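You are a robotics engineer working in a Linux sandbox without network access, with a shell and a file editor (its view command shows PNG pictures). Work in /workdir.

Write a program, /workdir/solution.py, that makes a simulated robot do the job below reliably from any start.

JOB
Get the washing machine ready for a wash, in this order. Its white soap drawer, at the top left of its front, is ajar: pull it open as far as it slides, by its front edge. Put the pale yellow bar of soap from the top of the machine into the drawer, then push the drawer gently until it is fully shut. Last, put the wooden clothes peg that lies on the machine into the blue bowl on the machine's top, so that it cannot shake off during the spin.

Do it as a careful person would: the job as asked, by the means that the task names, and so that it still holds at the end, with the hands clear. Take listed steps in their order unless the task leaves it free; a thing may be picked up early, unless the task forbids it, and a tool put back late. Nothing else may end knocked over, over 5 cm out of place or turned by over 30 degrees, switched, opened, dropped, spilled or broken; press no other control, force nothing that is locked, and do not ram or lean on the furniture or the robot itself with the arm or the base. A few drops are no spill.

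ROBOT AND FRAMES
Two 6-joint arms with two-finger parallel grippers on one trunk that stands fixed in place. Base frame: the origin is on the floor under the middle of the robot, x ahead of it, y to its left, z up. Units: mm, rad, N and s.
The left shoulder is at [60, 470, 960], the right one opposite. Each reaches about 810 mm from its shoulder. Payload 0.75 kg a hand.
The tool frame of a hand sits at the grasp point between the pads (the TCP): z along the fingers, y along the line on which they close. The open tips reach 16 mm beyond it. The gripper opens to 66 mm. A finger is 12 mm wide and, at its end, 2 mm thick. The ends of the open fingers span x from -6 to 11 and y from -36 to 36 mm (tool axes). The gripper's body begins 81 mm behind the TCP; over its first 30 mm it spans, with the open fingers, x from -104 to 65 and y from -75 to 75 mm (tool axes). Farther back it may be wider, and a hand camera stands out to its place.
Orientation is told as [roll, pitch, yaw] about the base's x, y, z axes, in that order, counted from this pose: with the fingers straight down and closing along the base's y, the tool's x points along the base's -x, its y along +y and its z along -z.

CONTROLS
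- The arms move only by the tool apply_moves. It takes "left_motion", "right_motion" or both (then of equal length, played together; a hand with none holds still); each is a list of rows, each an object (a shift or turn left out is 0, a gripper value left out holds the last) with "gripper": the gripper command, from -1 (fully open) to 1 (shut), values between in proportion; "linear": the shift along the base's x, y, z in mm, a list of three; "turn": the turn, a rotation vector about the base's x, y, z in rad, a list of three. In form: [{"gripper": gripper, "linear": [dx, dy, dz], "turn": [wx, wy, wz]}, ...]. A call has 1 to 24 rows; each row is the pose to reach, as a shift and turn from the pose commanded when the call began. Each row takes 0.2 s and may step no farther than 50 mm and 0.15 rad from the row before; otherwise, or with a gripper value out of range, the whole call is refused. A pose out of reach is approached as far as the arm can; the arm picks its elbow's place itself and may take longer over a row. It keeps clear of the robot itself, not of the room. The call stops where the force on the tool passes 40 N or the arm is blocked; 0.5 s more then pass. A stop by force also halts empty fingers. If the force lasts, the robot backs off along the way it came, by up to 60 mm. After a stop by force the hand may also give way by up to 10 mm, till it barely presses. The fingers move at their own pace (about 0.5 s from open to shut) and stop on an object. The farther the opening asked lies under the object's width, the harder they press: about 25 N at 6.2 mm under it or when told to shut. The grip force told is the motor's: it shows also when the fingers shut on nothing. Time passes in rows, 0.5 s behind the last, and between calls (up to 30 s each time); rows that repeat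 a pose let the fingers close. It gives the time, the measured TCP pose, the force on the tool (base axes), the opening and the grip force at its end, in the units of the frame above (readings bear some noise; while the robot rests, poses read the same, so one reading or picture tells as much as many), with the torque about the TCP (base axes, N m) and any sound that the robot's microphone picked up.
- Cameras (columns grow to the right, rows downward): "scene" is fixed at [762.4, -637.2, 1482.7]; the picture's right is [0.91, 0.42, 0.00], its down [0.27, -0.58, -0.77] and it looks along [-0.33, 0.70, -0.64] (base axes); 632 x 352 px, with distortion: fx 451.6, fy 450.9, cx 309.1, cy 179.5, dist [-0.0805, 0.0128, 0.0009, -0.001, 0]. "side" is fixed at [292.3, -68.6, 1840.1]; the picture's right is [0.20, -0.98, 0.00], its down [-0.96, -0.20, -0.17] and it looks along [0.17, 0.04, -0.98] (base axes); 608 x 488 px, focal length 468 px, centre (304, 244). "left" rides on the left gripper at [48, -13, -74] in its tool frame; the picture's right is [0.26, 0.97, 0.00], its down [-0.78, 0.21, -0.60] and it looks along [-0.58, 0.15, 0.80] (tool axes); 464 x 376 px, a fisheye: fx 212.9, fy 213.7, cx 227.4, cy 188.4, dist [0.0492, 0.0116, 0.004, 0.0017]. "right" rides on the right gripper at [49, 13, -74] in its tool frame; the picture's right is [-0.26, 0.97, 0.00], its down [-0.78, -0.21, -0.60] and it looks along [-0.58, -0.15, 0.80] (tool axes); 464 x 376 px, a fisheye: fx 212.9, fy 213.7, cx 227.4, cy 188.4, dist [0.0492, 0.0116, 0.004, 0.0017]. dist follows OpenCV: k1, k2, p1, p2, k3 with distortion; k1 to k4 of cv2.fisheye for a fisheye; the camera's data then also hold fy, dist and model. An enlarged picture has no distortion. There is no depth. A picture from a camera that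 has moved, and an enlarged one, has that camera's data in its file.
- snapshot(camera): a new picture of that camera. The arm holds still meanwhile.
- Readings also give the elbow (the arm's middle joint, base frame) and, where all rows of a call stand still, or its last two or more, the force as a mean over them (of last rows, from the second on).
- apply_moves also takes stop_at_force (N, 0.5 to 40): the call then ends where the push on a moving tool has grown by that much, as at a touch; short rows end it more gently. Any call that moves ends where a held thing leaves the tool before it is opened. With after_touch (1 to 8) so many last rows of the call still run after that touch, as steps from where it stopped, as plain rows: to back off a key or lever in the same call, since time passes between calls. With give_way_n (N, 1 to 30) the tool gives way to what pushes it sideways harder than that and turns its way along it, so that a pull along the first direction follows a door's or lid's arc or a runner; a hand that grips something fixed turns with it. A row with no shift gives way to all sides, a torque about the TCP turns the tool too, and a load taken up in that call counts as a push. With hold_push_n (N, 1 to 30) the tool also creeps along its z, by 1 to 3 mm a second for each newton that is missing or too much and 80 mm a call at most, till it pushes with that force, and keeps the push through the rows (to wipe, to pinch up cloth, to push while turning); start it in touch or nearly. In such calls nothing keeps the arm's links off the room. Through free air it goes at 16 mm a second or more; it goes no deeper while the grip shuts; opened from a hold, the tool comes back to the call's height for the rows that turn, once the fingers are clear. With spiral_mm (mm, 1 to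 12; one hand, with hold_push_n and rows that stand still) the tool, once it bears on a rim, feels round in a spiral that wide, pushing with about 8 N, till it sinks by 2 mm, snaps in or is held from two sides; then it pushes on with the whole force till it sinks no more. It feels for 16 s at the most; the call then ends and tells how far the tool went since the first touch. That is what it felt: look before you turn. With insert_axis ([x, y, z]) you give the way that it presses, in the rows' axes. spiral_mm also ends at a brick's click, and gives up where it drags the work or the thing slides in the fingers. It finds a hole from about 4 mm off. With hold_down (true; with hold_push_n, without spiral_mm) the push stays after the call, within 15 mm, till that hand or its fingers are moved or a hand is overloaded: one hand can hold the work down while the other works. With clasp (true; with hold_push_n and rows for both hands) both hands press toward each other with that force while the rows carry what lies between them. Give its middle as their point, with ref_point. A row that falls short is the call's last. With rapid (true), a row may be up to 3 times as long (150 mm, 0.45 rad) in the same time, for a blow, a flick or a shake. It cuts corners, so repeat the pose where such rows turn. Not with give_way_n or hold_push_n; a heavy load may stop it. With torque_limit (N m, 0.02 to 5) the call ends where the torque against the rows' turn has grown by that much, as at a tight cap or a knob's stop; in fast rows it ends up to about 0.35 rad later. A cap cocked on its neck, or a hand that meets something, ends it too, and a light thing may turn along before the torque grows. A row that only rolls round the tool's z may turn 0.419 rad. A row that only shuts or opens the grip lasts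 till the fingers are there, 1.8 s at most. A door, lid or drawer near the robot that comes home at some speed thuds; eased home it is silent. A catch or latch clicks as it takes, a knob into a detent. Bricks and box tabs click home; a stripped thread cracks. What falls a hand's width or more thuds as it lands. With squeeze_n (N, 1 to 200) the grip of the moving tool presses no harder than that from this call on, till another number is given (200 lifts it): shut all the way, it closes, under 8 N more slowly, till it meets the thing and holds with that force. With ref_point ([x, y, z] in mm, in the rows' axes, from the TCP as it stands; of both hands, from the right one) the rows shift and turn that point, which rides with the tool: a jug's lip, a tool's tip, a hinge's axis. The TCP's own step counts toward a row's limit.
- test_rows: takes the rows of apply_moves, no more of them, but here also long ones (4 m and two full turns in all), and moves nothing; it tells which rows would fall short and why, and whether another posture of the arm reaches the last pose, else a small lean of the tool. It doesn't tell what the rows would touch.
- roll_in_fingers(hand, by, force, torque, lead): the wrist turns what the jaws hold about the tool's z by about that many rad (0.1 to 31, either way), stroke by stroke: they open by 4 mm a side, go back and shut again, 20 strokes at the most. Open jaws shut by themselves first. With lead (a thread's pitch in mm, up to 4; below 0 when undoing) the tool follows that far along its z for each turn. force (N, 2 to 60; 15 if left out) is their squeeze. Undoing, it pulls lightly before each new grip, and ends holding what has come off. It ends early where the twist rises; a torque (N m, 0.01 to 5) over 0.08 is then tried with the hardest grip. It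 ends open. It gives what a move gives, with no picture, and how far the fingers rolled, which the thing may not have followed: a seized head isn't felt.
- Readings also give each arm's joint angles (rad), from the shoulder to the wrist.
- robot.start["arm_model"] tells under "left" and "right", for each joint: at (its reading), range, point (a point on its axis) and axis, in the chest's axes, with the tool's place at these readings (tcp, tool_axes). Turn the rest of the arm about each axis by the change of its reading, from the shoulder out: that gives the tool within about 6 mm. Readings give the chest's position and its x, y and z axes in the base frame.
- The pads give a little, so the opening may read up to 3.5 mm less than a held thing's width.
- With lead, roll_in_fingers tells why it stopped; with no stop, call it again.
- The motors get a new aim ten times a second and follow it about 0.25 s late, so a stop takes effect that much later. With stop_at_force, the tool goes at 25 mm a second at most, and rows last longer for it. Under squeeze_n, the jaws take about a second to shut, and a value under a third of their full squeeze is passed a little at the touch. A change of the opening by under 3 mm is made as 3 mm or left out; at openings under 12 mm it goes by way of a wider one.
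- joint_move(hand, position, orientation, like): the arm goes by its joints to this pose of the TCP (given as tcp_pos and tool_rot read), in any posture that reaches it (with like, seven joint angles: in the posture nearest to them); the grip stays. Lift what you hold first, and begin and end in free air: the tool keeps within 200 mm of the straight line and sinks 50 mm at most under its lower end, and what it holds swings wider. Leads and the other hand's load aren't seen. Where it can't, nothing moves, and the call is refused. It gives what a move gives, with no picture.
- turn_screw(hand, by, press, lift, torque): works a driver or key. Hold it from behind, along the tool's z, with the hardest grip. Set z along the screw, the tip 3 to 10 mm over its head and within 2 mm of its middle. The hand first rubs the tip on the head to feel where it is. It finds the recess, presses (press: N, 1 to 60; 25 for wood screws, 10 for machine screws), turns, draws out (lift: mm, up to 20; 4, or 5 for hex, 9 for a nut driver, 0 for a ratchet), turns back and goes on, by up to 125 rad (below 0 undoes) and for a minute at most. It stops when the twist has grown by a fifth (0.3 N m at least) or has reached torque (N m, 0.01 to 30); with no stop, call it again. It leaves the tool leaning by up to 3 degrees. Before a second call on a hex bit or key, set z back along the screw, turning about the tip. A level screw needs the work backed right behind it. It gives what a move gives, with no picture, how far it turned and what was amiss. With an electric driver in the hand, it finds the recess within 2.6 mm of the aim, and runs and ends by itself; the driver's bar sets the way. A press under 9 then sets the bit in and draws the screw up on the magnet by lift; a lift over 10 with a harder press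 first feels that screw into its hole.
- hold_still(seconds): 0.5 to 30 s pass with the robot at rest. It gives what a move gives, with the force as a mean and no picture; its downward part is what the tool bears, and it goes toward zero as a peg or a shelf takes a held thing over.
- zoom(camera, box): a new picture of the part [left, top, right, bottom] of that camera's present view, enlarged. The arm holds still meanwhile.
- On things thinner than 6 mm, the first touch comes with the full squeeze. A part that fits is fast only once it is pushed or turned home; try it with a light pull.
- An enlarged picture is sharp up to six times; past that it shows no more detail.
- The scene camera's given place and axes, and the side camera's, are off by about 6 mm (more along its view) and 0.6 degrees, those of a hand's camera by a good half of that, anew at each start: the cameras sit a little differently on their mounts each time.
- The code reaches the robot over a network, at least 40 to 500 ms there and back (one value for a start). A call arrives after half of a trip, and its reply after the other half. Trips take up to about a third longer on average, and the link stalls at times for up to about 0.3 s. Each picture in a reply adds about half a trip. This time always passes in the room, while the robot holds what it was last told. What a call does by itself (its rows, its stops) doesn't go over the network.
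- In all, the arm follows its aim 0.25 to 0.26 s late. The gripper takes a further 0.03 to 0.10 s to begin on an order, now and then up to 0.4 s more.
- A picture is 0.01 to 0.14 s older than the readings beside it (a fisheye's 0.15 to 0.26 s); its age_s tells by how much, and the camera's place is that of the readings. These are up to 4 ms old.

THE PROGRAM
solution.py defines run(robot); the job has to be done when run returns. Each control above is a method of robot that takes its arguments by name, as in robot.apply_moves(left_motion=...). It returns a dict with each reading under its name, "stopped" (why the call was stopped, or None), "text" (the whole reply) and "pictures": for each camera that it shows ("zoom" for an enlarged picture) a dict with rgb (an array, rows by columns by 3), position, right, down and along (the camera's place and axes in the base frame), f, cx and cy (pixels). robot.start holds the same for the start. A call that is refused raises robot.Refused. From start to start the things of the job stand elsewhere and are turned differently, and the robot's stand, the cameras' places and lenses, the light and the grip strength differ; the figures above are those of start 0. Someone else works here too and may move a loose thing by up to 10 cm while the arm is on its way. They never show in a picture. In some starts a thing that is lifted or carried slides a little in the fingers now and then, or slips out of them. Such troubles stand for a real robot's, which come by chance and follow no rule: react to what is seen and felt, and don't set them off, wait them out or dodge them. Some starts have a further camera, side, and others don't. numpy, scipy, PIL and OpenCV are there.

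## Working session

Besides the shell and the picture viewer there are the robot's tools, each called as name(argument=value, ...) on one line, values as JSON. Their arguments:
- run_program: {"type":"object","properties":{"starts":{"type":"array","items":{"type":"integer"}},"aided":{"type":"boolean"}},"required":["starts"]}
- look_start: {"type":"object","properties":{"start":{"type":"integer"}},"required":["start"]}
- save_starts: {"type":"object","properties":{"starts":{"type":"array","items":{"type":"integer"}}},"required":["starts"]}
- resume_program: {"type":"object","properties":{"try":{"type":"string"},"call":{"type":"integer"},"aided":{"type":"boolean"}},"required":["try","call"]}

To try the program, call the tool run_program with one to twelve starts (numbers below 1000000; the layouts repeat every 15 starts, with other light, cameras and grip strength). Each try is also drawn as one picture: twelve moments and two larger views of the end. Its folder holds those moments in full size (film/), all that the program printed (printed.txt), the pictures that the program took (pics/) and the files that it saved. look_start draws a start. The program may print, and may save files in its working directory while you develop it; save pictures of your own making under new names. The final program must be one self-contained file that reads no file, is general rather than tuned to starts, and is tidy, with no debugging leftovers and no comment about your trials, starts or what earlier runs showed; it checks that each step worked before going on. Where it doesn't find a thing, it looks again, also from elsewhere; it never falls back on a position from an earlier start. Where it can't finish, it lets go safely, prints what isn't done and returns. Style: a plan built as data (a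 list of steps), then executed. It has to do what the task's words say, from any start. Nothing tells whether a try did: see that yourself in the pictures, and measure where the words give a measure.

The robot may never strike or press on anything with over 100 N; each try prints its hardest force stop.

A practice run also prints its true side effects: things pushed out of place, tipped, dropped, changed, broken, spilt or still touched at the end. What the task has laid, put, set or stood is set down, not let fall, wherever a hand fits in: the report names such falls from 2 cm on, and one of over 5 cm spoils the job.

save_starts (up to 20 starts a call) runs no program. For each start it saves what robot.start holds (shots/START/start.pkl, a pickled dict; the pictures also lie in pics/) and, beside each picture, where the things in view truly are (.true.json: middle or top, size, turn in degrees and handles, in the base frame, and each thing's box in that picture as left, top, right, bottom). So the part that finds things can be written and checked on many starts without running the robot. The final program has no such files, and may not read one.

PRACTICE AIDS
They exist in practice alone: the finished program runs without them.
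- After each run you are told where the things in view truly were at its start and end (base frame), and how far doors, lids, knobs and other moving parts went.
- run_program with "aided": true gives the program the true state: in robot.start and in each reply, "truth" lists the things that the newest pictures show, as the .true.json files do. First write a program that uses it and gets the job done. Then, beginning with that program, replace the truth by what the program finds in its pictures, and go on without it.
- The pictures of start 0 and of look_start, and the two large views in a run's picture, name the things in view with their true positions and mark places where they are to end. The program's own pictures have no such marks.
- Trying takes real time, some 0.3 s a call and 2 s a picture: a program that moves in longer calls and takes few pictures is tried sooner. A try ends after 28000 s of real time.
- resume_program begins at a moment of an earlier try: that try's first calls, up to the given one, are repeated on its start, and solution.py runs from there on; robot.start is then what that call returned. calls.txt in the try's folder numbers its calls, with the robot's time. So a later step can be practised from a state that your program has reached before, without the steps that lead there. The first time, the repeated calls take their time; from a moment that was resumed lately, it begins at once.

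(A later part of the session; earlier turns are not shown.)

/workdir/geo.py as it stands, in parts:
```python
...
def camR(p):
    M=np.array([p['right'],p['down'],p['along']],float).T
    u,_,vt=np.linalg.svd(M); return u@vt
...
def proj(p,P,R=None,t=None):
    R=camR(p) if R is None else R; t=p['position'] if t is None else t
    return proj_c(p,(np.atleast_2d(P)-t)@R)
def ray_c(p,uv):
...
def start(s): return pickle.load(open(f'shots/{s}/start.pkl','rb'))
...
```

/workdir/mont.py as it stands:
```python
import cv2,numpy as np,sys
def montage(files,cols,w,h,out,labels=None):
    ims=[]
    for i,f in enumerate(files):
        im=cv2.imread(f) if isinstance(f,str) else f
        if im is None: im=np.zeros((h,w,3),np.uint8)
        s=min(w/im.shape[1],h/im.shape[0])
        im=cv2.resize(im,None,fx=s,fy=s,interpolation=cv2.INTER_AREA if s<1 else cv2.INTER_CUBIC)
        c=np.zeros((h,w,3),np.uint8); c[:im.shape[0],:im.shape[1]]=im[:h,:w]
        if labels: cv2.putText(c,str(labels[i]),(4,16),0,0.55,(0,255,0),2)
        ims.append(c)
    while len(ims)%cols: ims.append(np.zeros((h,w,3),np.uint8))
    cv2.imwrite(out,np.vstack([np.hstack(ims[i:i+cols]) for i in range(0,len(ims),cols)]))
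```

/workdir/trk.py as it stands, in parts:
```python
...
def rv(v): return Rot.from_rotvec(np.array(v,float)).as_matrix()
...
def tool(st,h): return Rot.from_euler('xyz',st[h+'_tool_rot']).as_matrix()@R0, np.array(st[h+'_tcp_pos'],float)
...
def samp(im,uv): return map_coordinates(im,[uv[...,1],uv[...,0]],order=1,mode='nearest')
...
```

View /workdir/view/a.png

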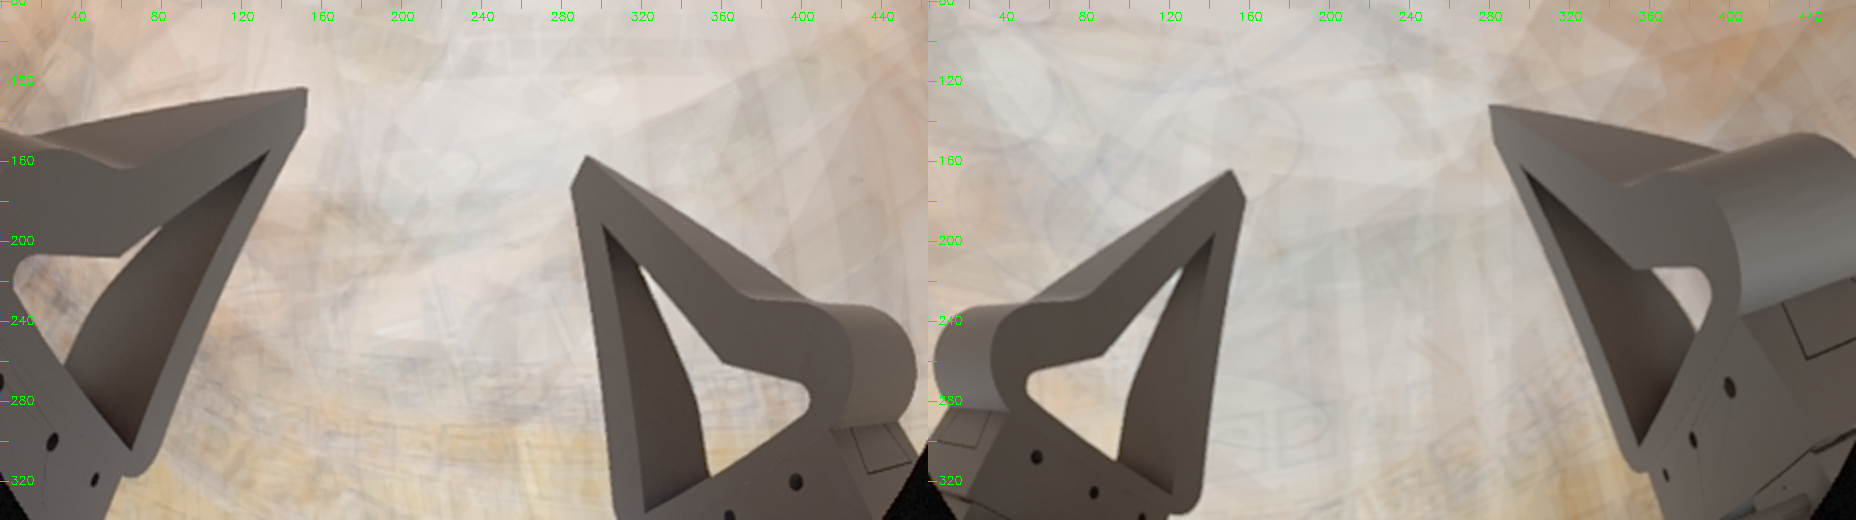

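```bash
cd /workdir; cat > t1.py <<'EOF'
from trk import *
from mont import montage
np.set_printoptions(suppress=True,precision=2,linewidth=200)
def mount(h):
    A=[];B=[]
    for s in range(40):
        st=start(s); p=st['pictures'][h]; R,t=tool(st,h); A.append((p['position']-t)@R); B.append(R.T@camR(p))
    return Rot.from_matrix(B).mean().as_matrix(),np.mean(A,0),np.std(A,0)
M={h:mount(h) for h in ('left','right')}; print(M['left'][1:],M['right'][1:])
p=start(2)['pictures']['left']; R,t,_=M['left']
for uv,y in (((153,123.5),-33),((152,142),-33),((75,313),-33),((293,157),33),((284.5,174),33),((307,335),33),((148,123),-35),((15,147),-53),((405,230),53)):
    d=ray_c(p,uv)[0]@R.T; print(uv,t+d*(y-t[1])/d[1])
# lines: far edge (x0 at z=16, x1 at z=-60), tip z, outer edge (x,y at z=16; x,y at z=-35)
def lines(g):
    return [((g[0],0,16),(g[1],0,-60),(-1,0,0),.06,.85,14),((-3,0,g[2]),(3,0,g[2]),(0,0,1),.2,.8,3),((g[3],g[4],16),(g[5],g[6],-35),(1,.3,0),.08,.85,12)]
def pts(g,op):
    P=[];T=[];N=[]
    for sg in (-1,1):
        for a,b,n,s0,s1,k in lines(g):
            a=(np.array(a)+[0,op/2,0])*[1,sg,1]; b=(np.array(b)+[0,op/2,0])*[1,sg,1]
            for s in np.linspace(s0,s1,k): P.append(a+(b-a)*s); T.append((b-a)/np.linalg.norm(b-a)); N.append(np.array(n)*[1,sg,1.])
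    return np.array(P),np.array(T),np.array(N)
def search(pic,R,t,g,L):
    P,T,N=pts(g,66); B=np.log(cv2.GaussianBlur(pic['rgb'].astype(np.float32).mean(2),(0,0),.7)+25)
    Bl=np.exp(B)
    uv=proj(pic,P,R,t); tv=proj(pic,P+T*.5,R,t)-uv; n=np.stack([-tv[:,1],tv[:,0]],1); n/=np.linalg.norm(n,axis=1,keepdims=True)
    n*=np.sign(((proj(pic,P+N*.5,R,t)-uv)*n).sum(1))[:,None]
    s=np.arange(-L-2,L+2.01,.25); V=samp(Bl,uv[:,None]+s[None,:,None]*n[:,None]); G=(V[:,12:]-V[:,:-12]); ss=s[6:-6]
    G=G/(np.minimum.accumulate(V[:,:-12],1)+10)*(V[:,:-12]<V.min(1,keepdims=True)*1.6+10)
    j=G.argmax(1); return uv+ss[j][:,None]*n,n,G.max(1)>.3
g=np.array([-5,-22,16,5,2,22,20.]); X={}
data=[(s,h,start(s)['pictures'][h]) for s in range(40) for h in ('left','right')]
X=np.zeros((len(data),6)); sig=np.array([3,3,3,.005,.005,.005])
def r1(i,x,g,ob):
    s,h,pic=data[i]; R,t,_=M[h]; P=pts(g,66)[0]; tg,n,ok=ob
    return ((proj(pic,P,rv(x[3:])@R,t+x[:3])-tg)*n).sum(1)*ok
for L in (20,14,8,5,3,3):
    O=[search(d[2],rv(x[3:])@M[d[1]][0],M[d[1]][1]+x[:3],g,L) for d,x in zip(data,X)]
    for it in range(3):
        S=np.eye(7)*1e-3; b=np.zeros(7); keep=[]; allr=[]
        for i in range(len(data)):
            r=r1(i,X[i],g,O[i]); Jx=np.stack([(r1(i,X[i]+np.eye(6)[k]*sig[k]*.01,g,O[i])-r)/(sig[k]*.01) for k in range(6)],1); Jg=np.stack([(r1(i,X[i],g+np.eye(7)[k]*.01,O[i])-r)/.01 for k in range(7)],1)
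            sc=max(.4,L/5); W=1/(1+(r/sc)**2)/(2*sc)**2; A=np.linalg.inv(Jx.T@(Jx*W[:,None])+np.diag(sig**-2)); Bm=Jx.T@(Jg*W[:,None]); bx=Jx.T@(W*r)+X[i]/sig**2
            S+=Jg.T@(Jg*W[:,None])-Bm.T@A@Bm; b+=Jg.T@(W*r)-Bm.T@A@bx; keep.append((A,Bm,bx)); allr.append(r[O[i][2]])
        dg=-np.linalg.solve(S+np.eye(7)*(10 if L>10 else .1),b); g+=dg
        for i,(A,Bm,bx) in enumerate(keep): X[i]-=A@(bx+Bm@dg)
    print(L,g,np.median(abs(np.concatenate(allr))),X.mean(0),X.std(0))
print(np.c_[X[:12,:3],X[:12,3:]*57]); print([int((abs(r)<1).sum()) for r in allr])
EOF
python t1.py
```

```text
(array([ 48.56, -12.84, -74.05]), array([0.63, 0.55, 0.38])) (array([ 48.59,  12.9 , -74.37]), array([0.35, 0.33, 0.17]))
(153, 123.5) [ 17.51 -33.    -0.7 ]
(152, 142) [  9.31 -33.     0.36]
(75, 313) [  1.04 -33.   -62.43]
(293, 157) [ 8.27 33.   21.29]
(284.5, 174) [-2.93 33.   21.79]
(307, 335) [-18.07  33.   -55.46]
(148, 123) [ 17.25 -35.    -0.52]
(15, 147) [ 25.41 -53.   -43.23]
(405, 230) [ 21.66  53.   -38.6 ]
20 [ -2.62 -18.94  16.09   6.36   2.17  19.36  19.29] 2.0677279928342682 [-1.76  0.35  0.74 -0.   -0.   -0.  ] [1.92 2.   1.04 0.   0.   0.  ]
14 [ -1.6  -16.45  15.91   7.18   1.91  19.06  18.82] 0.7440678251108506 [-1.33  0.33  0.31 -0.   -0.   -0.  ] [2.31 2.3  1.41 0.   0.   0.  ]
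8 [ -0.67 -14.24  15.24  10.18  -3.51  21.12  16.21] 0.5754944208923449 [-0.    0.35  0.04 -0.    0.    0.  ] [2.35 2.4  1.88 0.   0.   0.  ]
5 [ -0.76 -14.15  15.14  10.31  -4.08  21.16  15.98] 0.5313488884581518 [-0.    0.37  0.03 -0.    0.    0.  ] [2.41 2.45 2.07 0.   0.   0.  ]
3 [ -0.66 -14.32  15.12  10.26  -3.95  21.23  15.73] 0.46815840031865186 [-0.    0.37  0.04 -0.    0.    0.  ] [2.44 2.48 2.22 0.   0.   0.  ]
3 [ -0.51 -14.49  15.02  10.27  -3.98  21.19  15.83] 0.4610733249637432 [ 0.    0.37  0.   -0.    0.    0.  ] [2.45 2.47 2.27 0.   0.   0.  ]
[[-0.56  2.69  1.27  0.21  0.06 -0.15]
 [ 1.86 -2.7  -5.22 -0.14 -0.04  0.04]
 [ 2.34  0.74  0.37  0.28  0.05 -0.08]
 [ 3.54  0.6  -0.99 -0.28 -0.01  0.14]
 [-2.01  4.55  1.31  0.21 -0.08 -0.02]
 [ 0.83  3.66 -1.16 -0.24 -0.02  0.  ]
 [-4.18  5.02  1.89  0.33 -0.03 -0.26]
 [-1.41 -4.44 -1.33 -0.2  -0.04  0.11]
 [ 1.59  0.41  3.91  0.08  0.07  0.07]
 [ 1.6  -4.6   2.13 -0.08  0.   -0.04]
 [-2.98  1.59  2.06  0.15 -0.05  0.04]
 [-0.01 -2.14  2.71 -0.31  0.02  0.18]]
[32, 38, 40, 42, 44, 30, 35, 36, 22, 41, 31, 38, 26, 36, 34, 37, 26, 34, 30, 34, 31, 38, 25, 36, 38, 38, 29, 32, 37, 39, 33, 30, 41, 38, 31, 39, 33, 38, 20, 33, 34, 31, 29, 38, 37, 40, 32, 27, 30, 34, 36, 28, 29, 35, 28, 35, 24, 34, 35, 38, 27, 32, 35, 35, 35, 41, 30, 31, 25, 32, 33, 38, 34, 39, 33, 33, 27, 29, 32, 37]
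```

```bash
cd /workdir; python - <<'EOF'
s=open('t1.py').read()
s=s.replace("[((g[0],0,16),(g[1],0,-60),(-1,0,0),.06,.85,14),((-3,0,g[2]),(3,0,g[2]),(0,0,1),.2,.8,3),((g[3],g[4],16),(g[5],g[6],-35),(1,.3,0),.08,.85,12)]",
"[((g[0],g[7],16),(g[1],g[8],-60),(-1,0,0),.06,.8,14),((g[0],g[7],g[2]),(g[3],g[7],g[2]),(0,0,1),.3,.7,3),((g[3],g[4],16),(g[5],g[6],-35),(1,.3,0),.1,.8,12)]")
s=s.replace("g=np.array([-5,-22,16,5,2,22,20.])","g=np.array([-1,-14,16,9,2,21,18.,0,0])").replace("np.eye(7)","np.eye(9)").replace("np.zeros(7)","np.zeros(9)").replace("range(7)","range(9)")
s=s.replace("for L in (20,14,8,5,3,3)","for L in (24,20,14,10,8,5,3,3,3)")
s+='''
ims=[]
for i in (0,1,4,5,8,24):
    s_,h,pic=data[i]; R,t,_=M[h]; x=X[i]; im=cv2.resize(pic['rgb'],None,fx=2,fy=2,interpolation=cv2.INTER_CUBIC); im=(255*(im/255)**.6).astype(np.uint8)
    for p in proj(pic,pts(g,66)[0],rv(x[3:])@R,t+x[:3]): cv2.circle(im,(int(p[0]*2+1),int(p[1]*2+1)),2,(0,255,0),-1)
    ims.append(im[200:680,:,::-1].copy())
montage(ims,2,928,480,'view/a.png')
'''
open('t1.py','w').write(s)
EOF
python t1.py | tail -n 23
```

```text
(405, 230) [ 21.66  53.   -38.6 ]
24 [ -0.82 -14.38  15.88   8.82   1.81  21.    17.86   0.09   1.04] 1.1429263390093547 [ 0.21  0.19  0.14 -0.    0.   -0.  ] [2.03 2.05 0.95 0.   0.   0.  ]
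20 [ -0.69 -15.22  15.63   8.88   1.57  21.03  17.66  -0.08   1.5 ] 0.7996260527726113 [ 0.23  0.24  0.09 -0.    0.   -0.  ] [2.2  2.17 1.11 0.   0.   0.  ]
14 [ -0.45 -16.43  15.14   9.01   1.27  21.12  17.49  -0.32   2.07] 0.594215204087946 [ 0.28  0.33  0.16 -0.   -0.   -0.  ] [2.3  2.24 1.5  0.   0.   0.  ]
10 [  3.15 -22.53   9.73   9.73  -2.14  20.74  17.55  -2.14   4.5 ] 0.3141960479252129 [-0.01  0.4   0.02 -0.    0.    0.  ] [2.38 2.32 2.05 0.   0.   0.  ]
8 [  3.47 -22.91   9.45   9.68  -2.06  20.61  17.97  -2.24   4.63] 0.26951936041886804 [-0.    0.41  0.05 -0.    0.    0.  ] [2.47 2.33 2.32 0.   0.   0.  ]
5 [  2.7  -23.89  10.61   9.42  -1.13  20.16  19.42  -1.85   5.12] 0.22346791709554803 [ 0.01  0.41  0.1  -0.    0.    0.  ] [2.59 2.3  2.65 0.   0.   0.  ]
3 [  1.29 -25.54  12.51   9.04   0.2   19.7   20.95  -1.17   5.97] 0.18572628705702265 [ 0.01  0.42  0.15 -0.    0.    0.  ] [2.69 2.26 2.89 0.   0.   0.  ]
3 [  1.22 -25.4   12.5    8.98   0.36  19.74  20.76  -1.17   5.93] 0.1968890696460869 [-0.    0.42  0.14 -0.    0.    0.  ] [2.7  2.27 2.91 0.   0.   0.  ]
3 [  1.26 -25.3   12.43   9.04   0.16  19.72  20.8   -1.19   5.88] 0.22336353619494984 [-0.    0.42  0.14 -0.    0.    0.  ] [2.7  2.27 2.91 0.   0.   0.  ]
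[[-0.37  2.24  1.15 -0.03  0.   -0.04]
 [ 2.09 -1.89 -5.92  0.11 -0.04 -0.03]
 [ 2.44  0.04  0.55 -0.04  0.08  0.05]
 [ 3.9   1.37 -1.22 -0.07 -0.    0.04]
 [-1.96  3.65  1.08 -0.17 -0.12 -0.02]
 [ 1.2   4.82 -2.37 -0.15  0.02 -0.04]
 [-4.38  4.35  1.85  0.06 -0.05 -0.27]
 [-1.56 -4.04 -1.49 -0.07 -0.01  0.04]
 [ 1.38  0.32  5.8   0.09  0.08  0.01]
 [ 1.6  -4.25  2.46  0.19 -0.03 -0.18]
 [-2.9   1.19  2.01 -0.18 -0.08  0.26]
 [-0.2  -1.54  3.46 -0.04  0.05  0.15]]
[43, 49, 53, 57, 54, 50, 45, 49, 32, 47, 44, 50, 43, 54, 47, 48, 42, 49, 45, 51, 46, 52, 39, 49, 44, 58, 44, 45, 42, 57, 45, 45, 49, 55, 41, 48, 46, 52, 33, 43, 48, 50, 44, 51, 44, 52, 46, 49, 45, 53, 48, 50, 41, 53, 37, 57, 43, 48, 50, 53, 41, 48, 57, 56, 45, 51, 47, 50, 31, 46, 46, 53, 45, 50, 45, 46, 39, 50, 46, 53]
```

View /workdir/view/a.png

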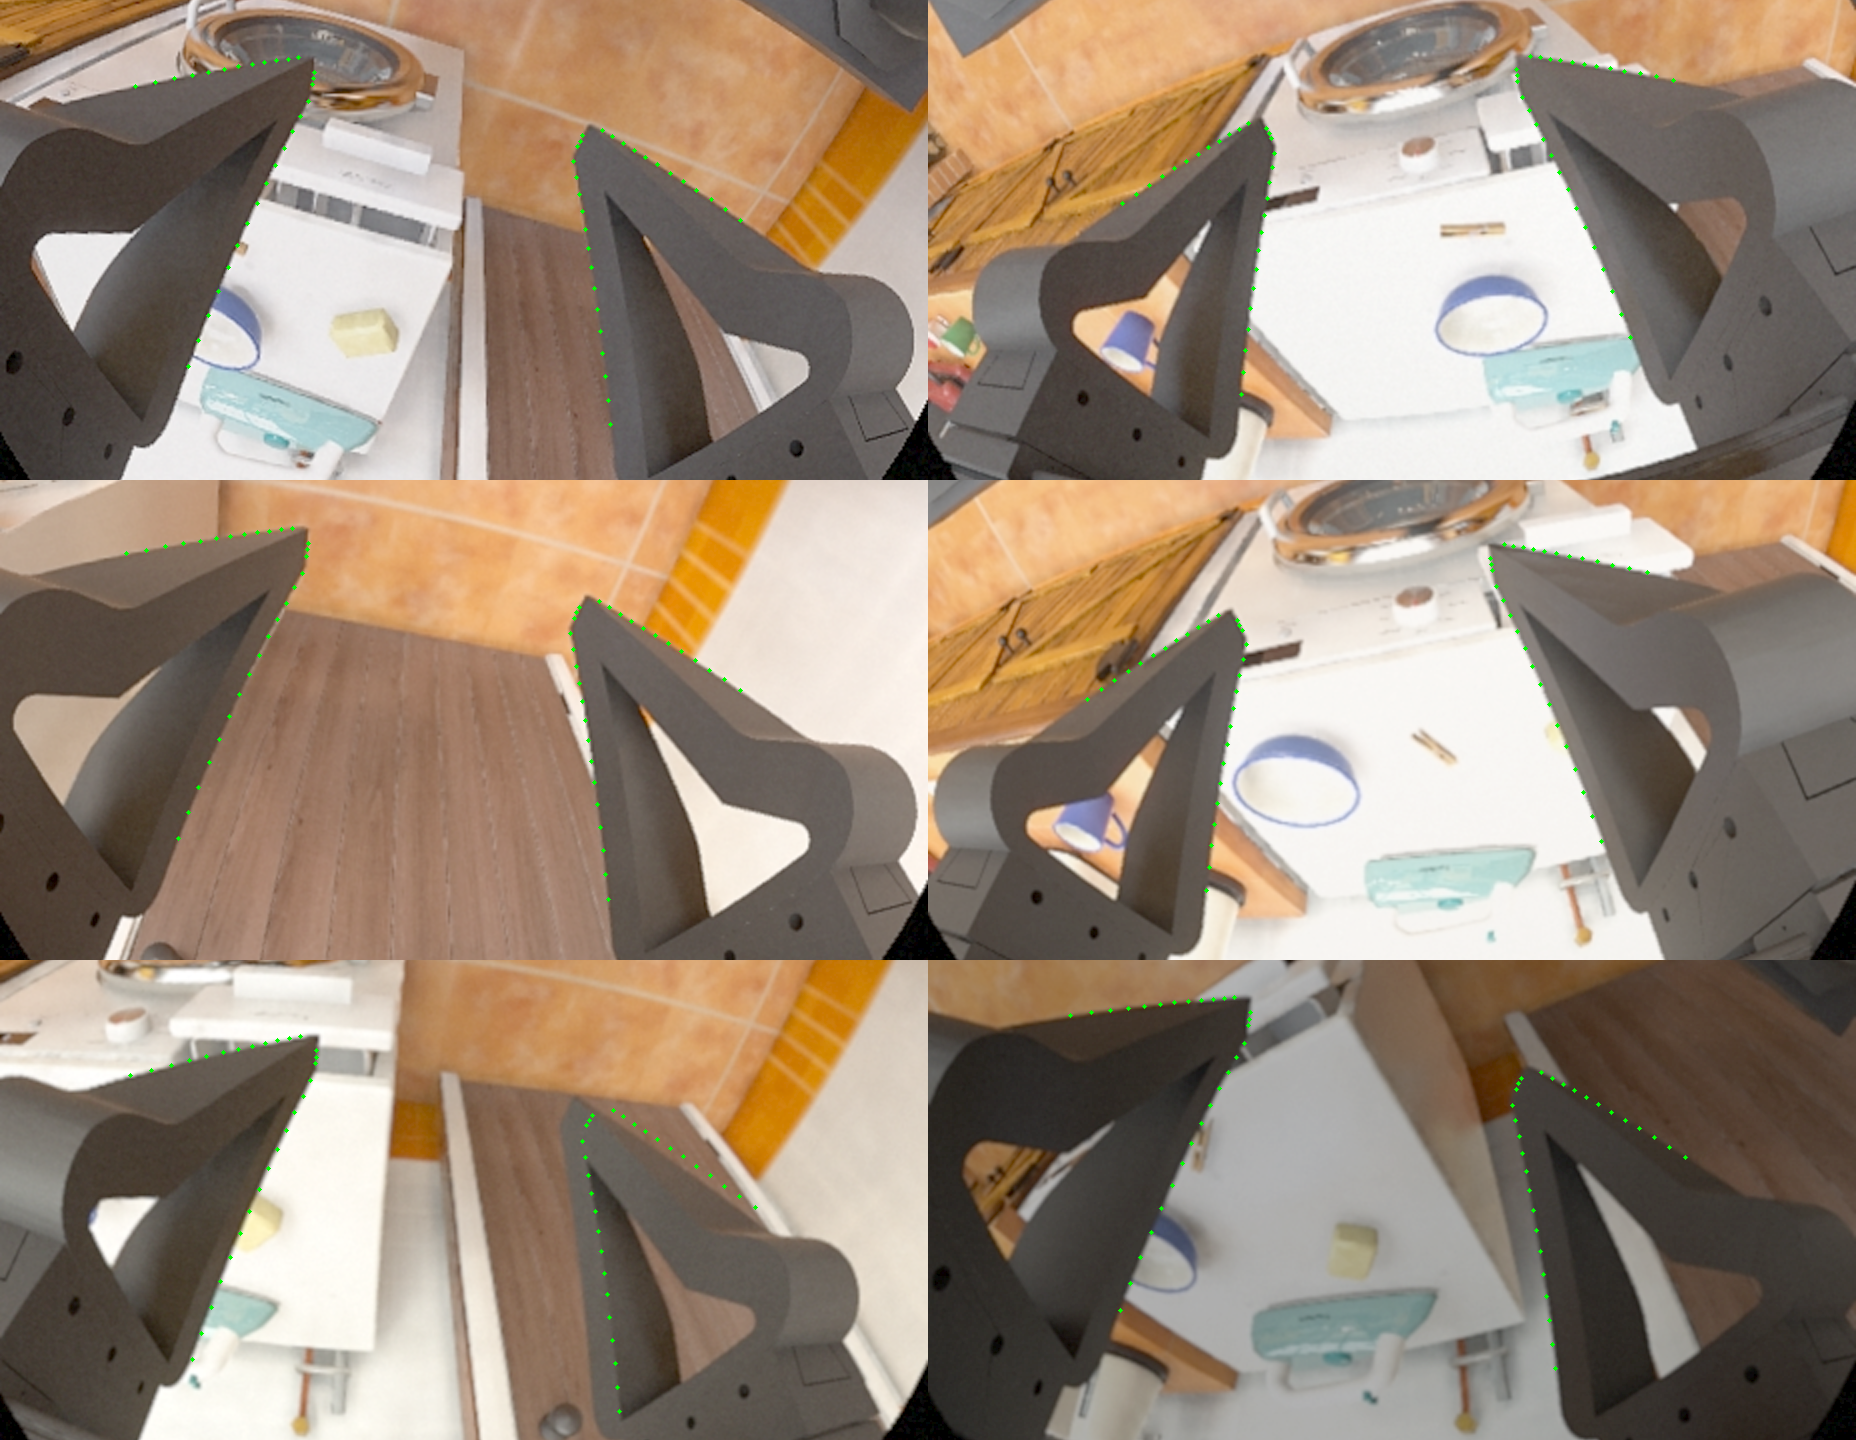

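```bash
cd /workdir; python - <<'EOF'
s=open('t1.py').read()
s=s.replace("g=np.array([-1,-14,16,9,2,21,18.,0,0])","g=np.array([-.5,-27,16,7.5,1.5,19,22.,0,7])")
s=s.replace("pic['rgb'].astype(np.float32).mean(2)","pic['rgb'][...,0].astype(np.float32)")
s=s.replace("dg=-np.linalg.solve(S+","S[2,2]+=1e9;S[7,7]+=1e9;dg=-np.linalg.solve(S+")
s=s.replace("for L in (24,20,14,10,8,5,3,3,3):",'''for i,(s_,h,pic) in enumerate(data):
    R,t,_=M[h]; P,T,N=pts(g,66); B=cv2.GaussianBlur(pic['rgb'][...,0].astype(np.float32),(0,0),1)
    G=np.mgrid[-8:9,-8:9,-8:9].reshape(3,-1).T
    uv=proj(pic,P,R,t); tv=proj(pic,P+T*.5,R,t)-uv; n=np.stack([-tv[:,1],tv[:,0]],1); n/=np.linalg.norm(n,axis=1,keepdims=True)
    n*=np.sign(((proj(pic,P+N*.5,R,t)-uv)*n).sum(1))[:,None]
    U=proj(pic,(P[None]-G[:,None]).reshape(-1,3),R,t).reshape(len(G),-1,2); a,b=samp(B,U+2.5*n),samp(B,U-2.5*n)
    X[i,:3]=G[np.clip((a-b)/(a+b+10),-.2,.3).sum(1).argmax()]
for L in (4,3,3,2,2,2):''')
open('t1.py','w').write(s)
EOF
python t1.py | tail -n 19
```

```text
4 [ -1.19 -28.12  16.     8.45   2.31  19.15  23.     0.     7.28] 0.19559903467664014 [ 0.    0.47  0.29 -0.    0.    0.  ] [2.85 2.26 2.92 0.   0.   0.  ]
3 [ -1.18 -28.06  16.     8.44   2.3   19.12  22.97   0.     7.24] 0.19067713457377458 [-0.    0.45  0.31 -0.    0.    0.  ] [2.86 2.25 2.99 0.   0.   0.  ]
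3 [ -1.2  -28.04  16.     8.44   2.32  19.12  22.97   0.     7.23] 0.2263617851606567 [ 0.    0.45  0.31 -0.    0.    0.  ] [2.86 2.25 2.99 0.   0.   0.  ]
2 [ -1.19 -28.06  16.     8.44   2.29  19.1   23.02   0.     7.25] 0.20867219326070502 [ 0.    0.44  0.3  -0.    0.    0.  ] [2.87 2.25 3.04 0.   0.   0.  ]
2 [ -1.2  -27.98  16.     8.45   2.24  19.12  22.97   0.     7.21] 0.22090021249292963 [-0.    0.44  0.31 -0.    0.    0.  ] [2.87 2.25 3.05 0.   0.   0.  ]
2 [ -1.19 -28.02  16.     8.44   2.27  19.12  22.97   0.     7.23] 0.22231828957473093 [ 0.    0.44  0.31 -0.    0.    0.  ] [2.87 2.25 3.05 0.   0.   0.  ]
[[-0.48  1.81  1.65 -0.04 -0.02 -0.08]
 [ 2.1  -1.48 -5.92  0.12 -0.02 -0.01]
 [ 2.39 -0.36  0.78 -0.    0.12 -0.  ]
 [ 3.93  1.79 -1.05 -0.14  0.01  0.09]
 [-2.07  3.39  1.58 -0.18 -0.18 -0.01]
 [ 1.16  5.26 -2.44 -0.22  0.09 -0.08]
 [-4.56  3.96  2.5   0.05 -0.12 -0.35]
 [-1.69 -3.72 -1.18 -0.04 -0.01  0.03]
 [ 6.22  1.82 -3.97  0.03  0.09 -0.06]
 [ 1.56 -4.02  2.82  0.24  0.02 -0.27]
 [-2.95  0.88  2.53 -0.16 -0.19  0.27]
 [-0.27 -1.05  3.99 -0.03  0.02  0.23]]
[45, 50, 56, 57, 57, 51, 52, 50, 36, 50, 54, 51, 52, 52, 49, 48, 44, 50, 51, 54, 50, 49, 48, 52, 42, 57, 51, 49, 48, 57, 50, 54, 50, 55, 46, 49, 52, 51, 46, 48, 50, 50, 49, 54, 49, 52, 51, 52, 50, 52, 50, 51, 52, 54, 41, 57, 47, 53, 51, 53, 45, 54, 56, 57, 54, 51, 50, 53, 37, 49, 54, 54, 54, 51, 48, 49, 50, 52, 49, 52]
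```

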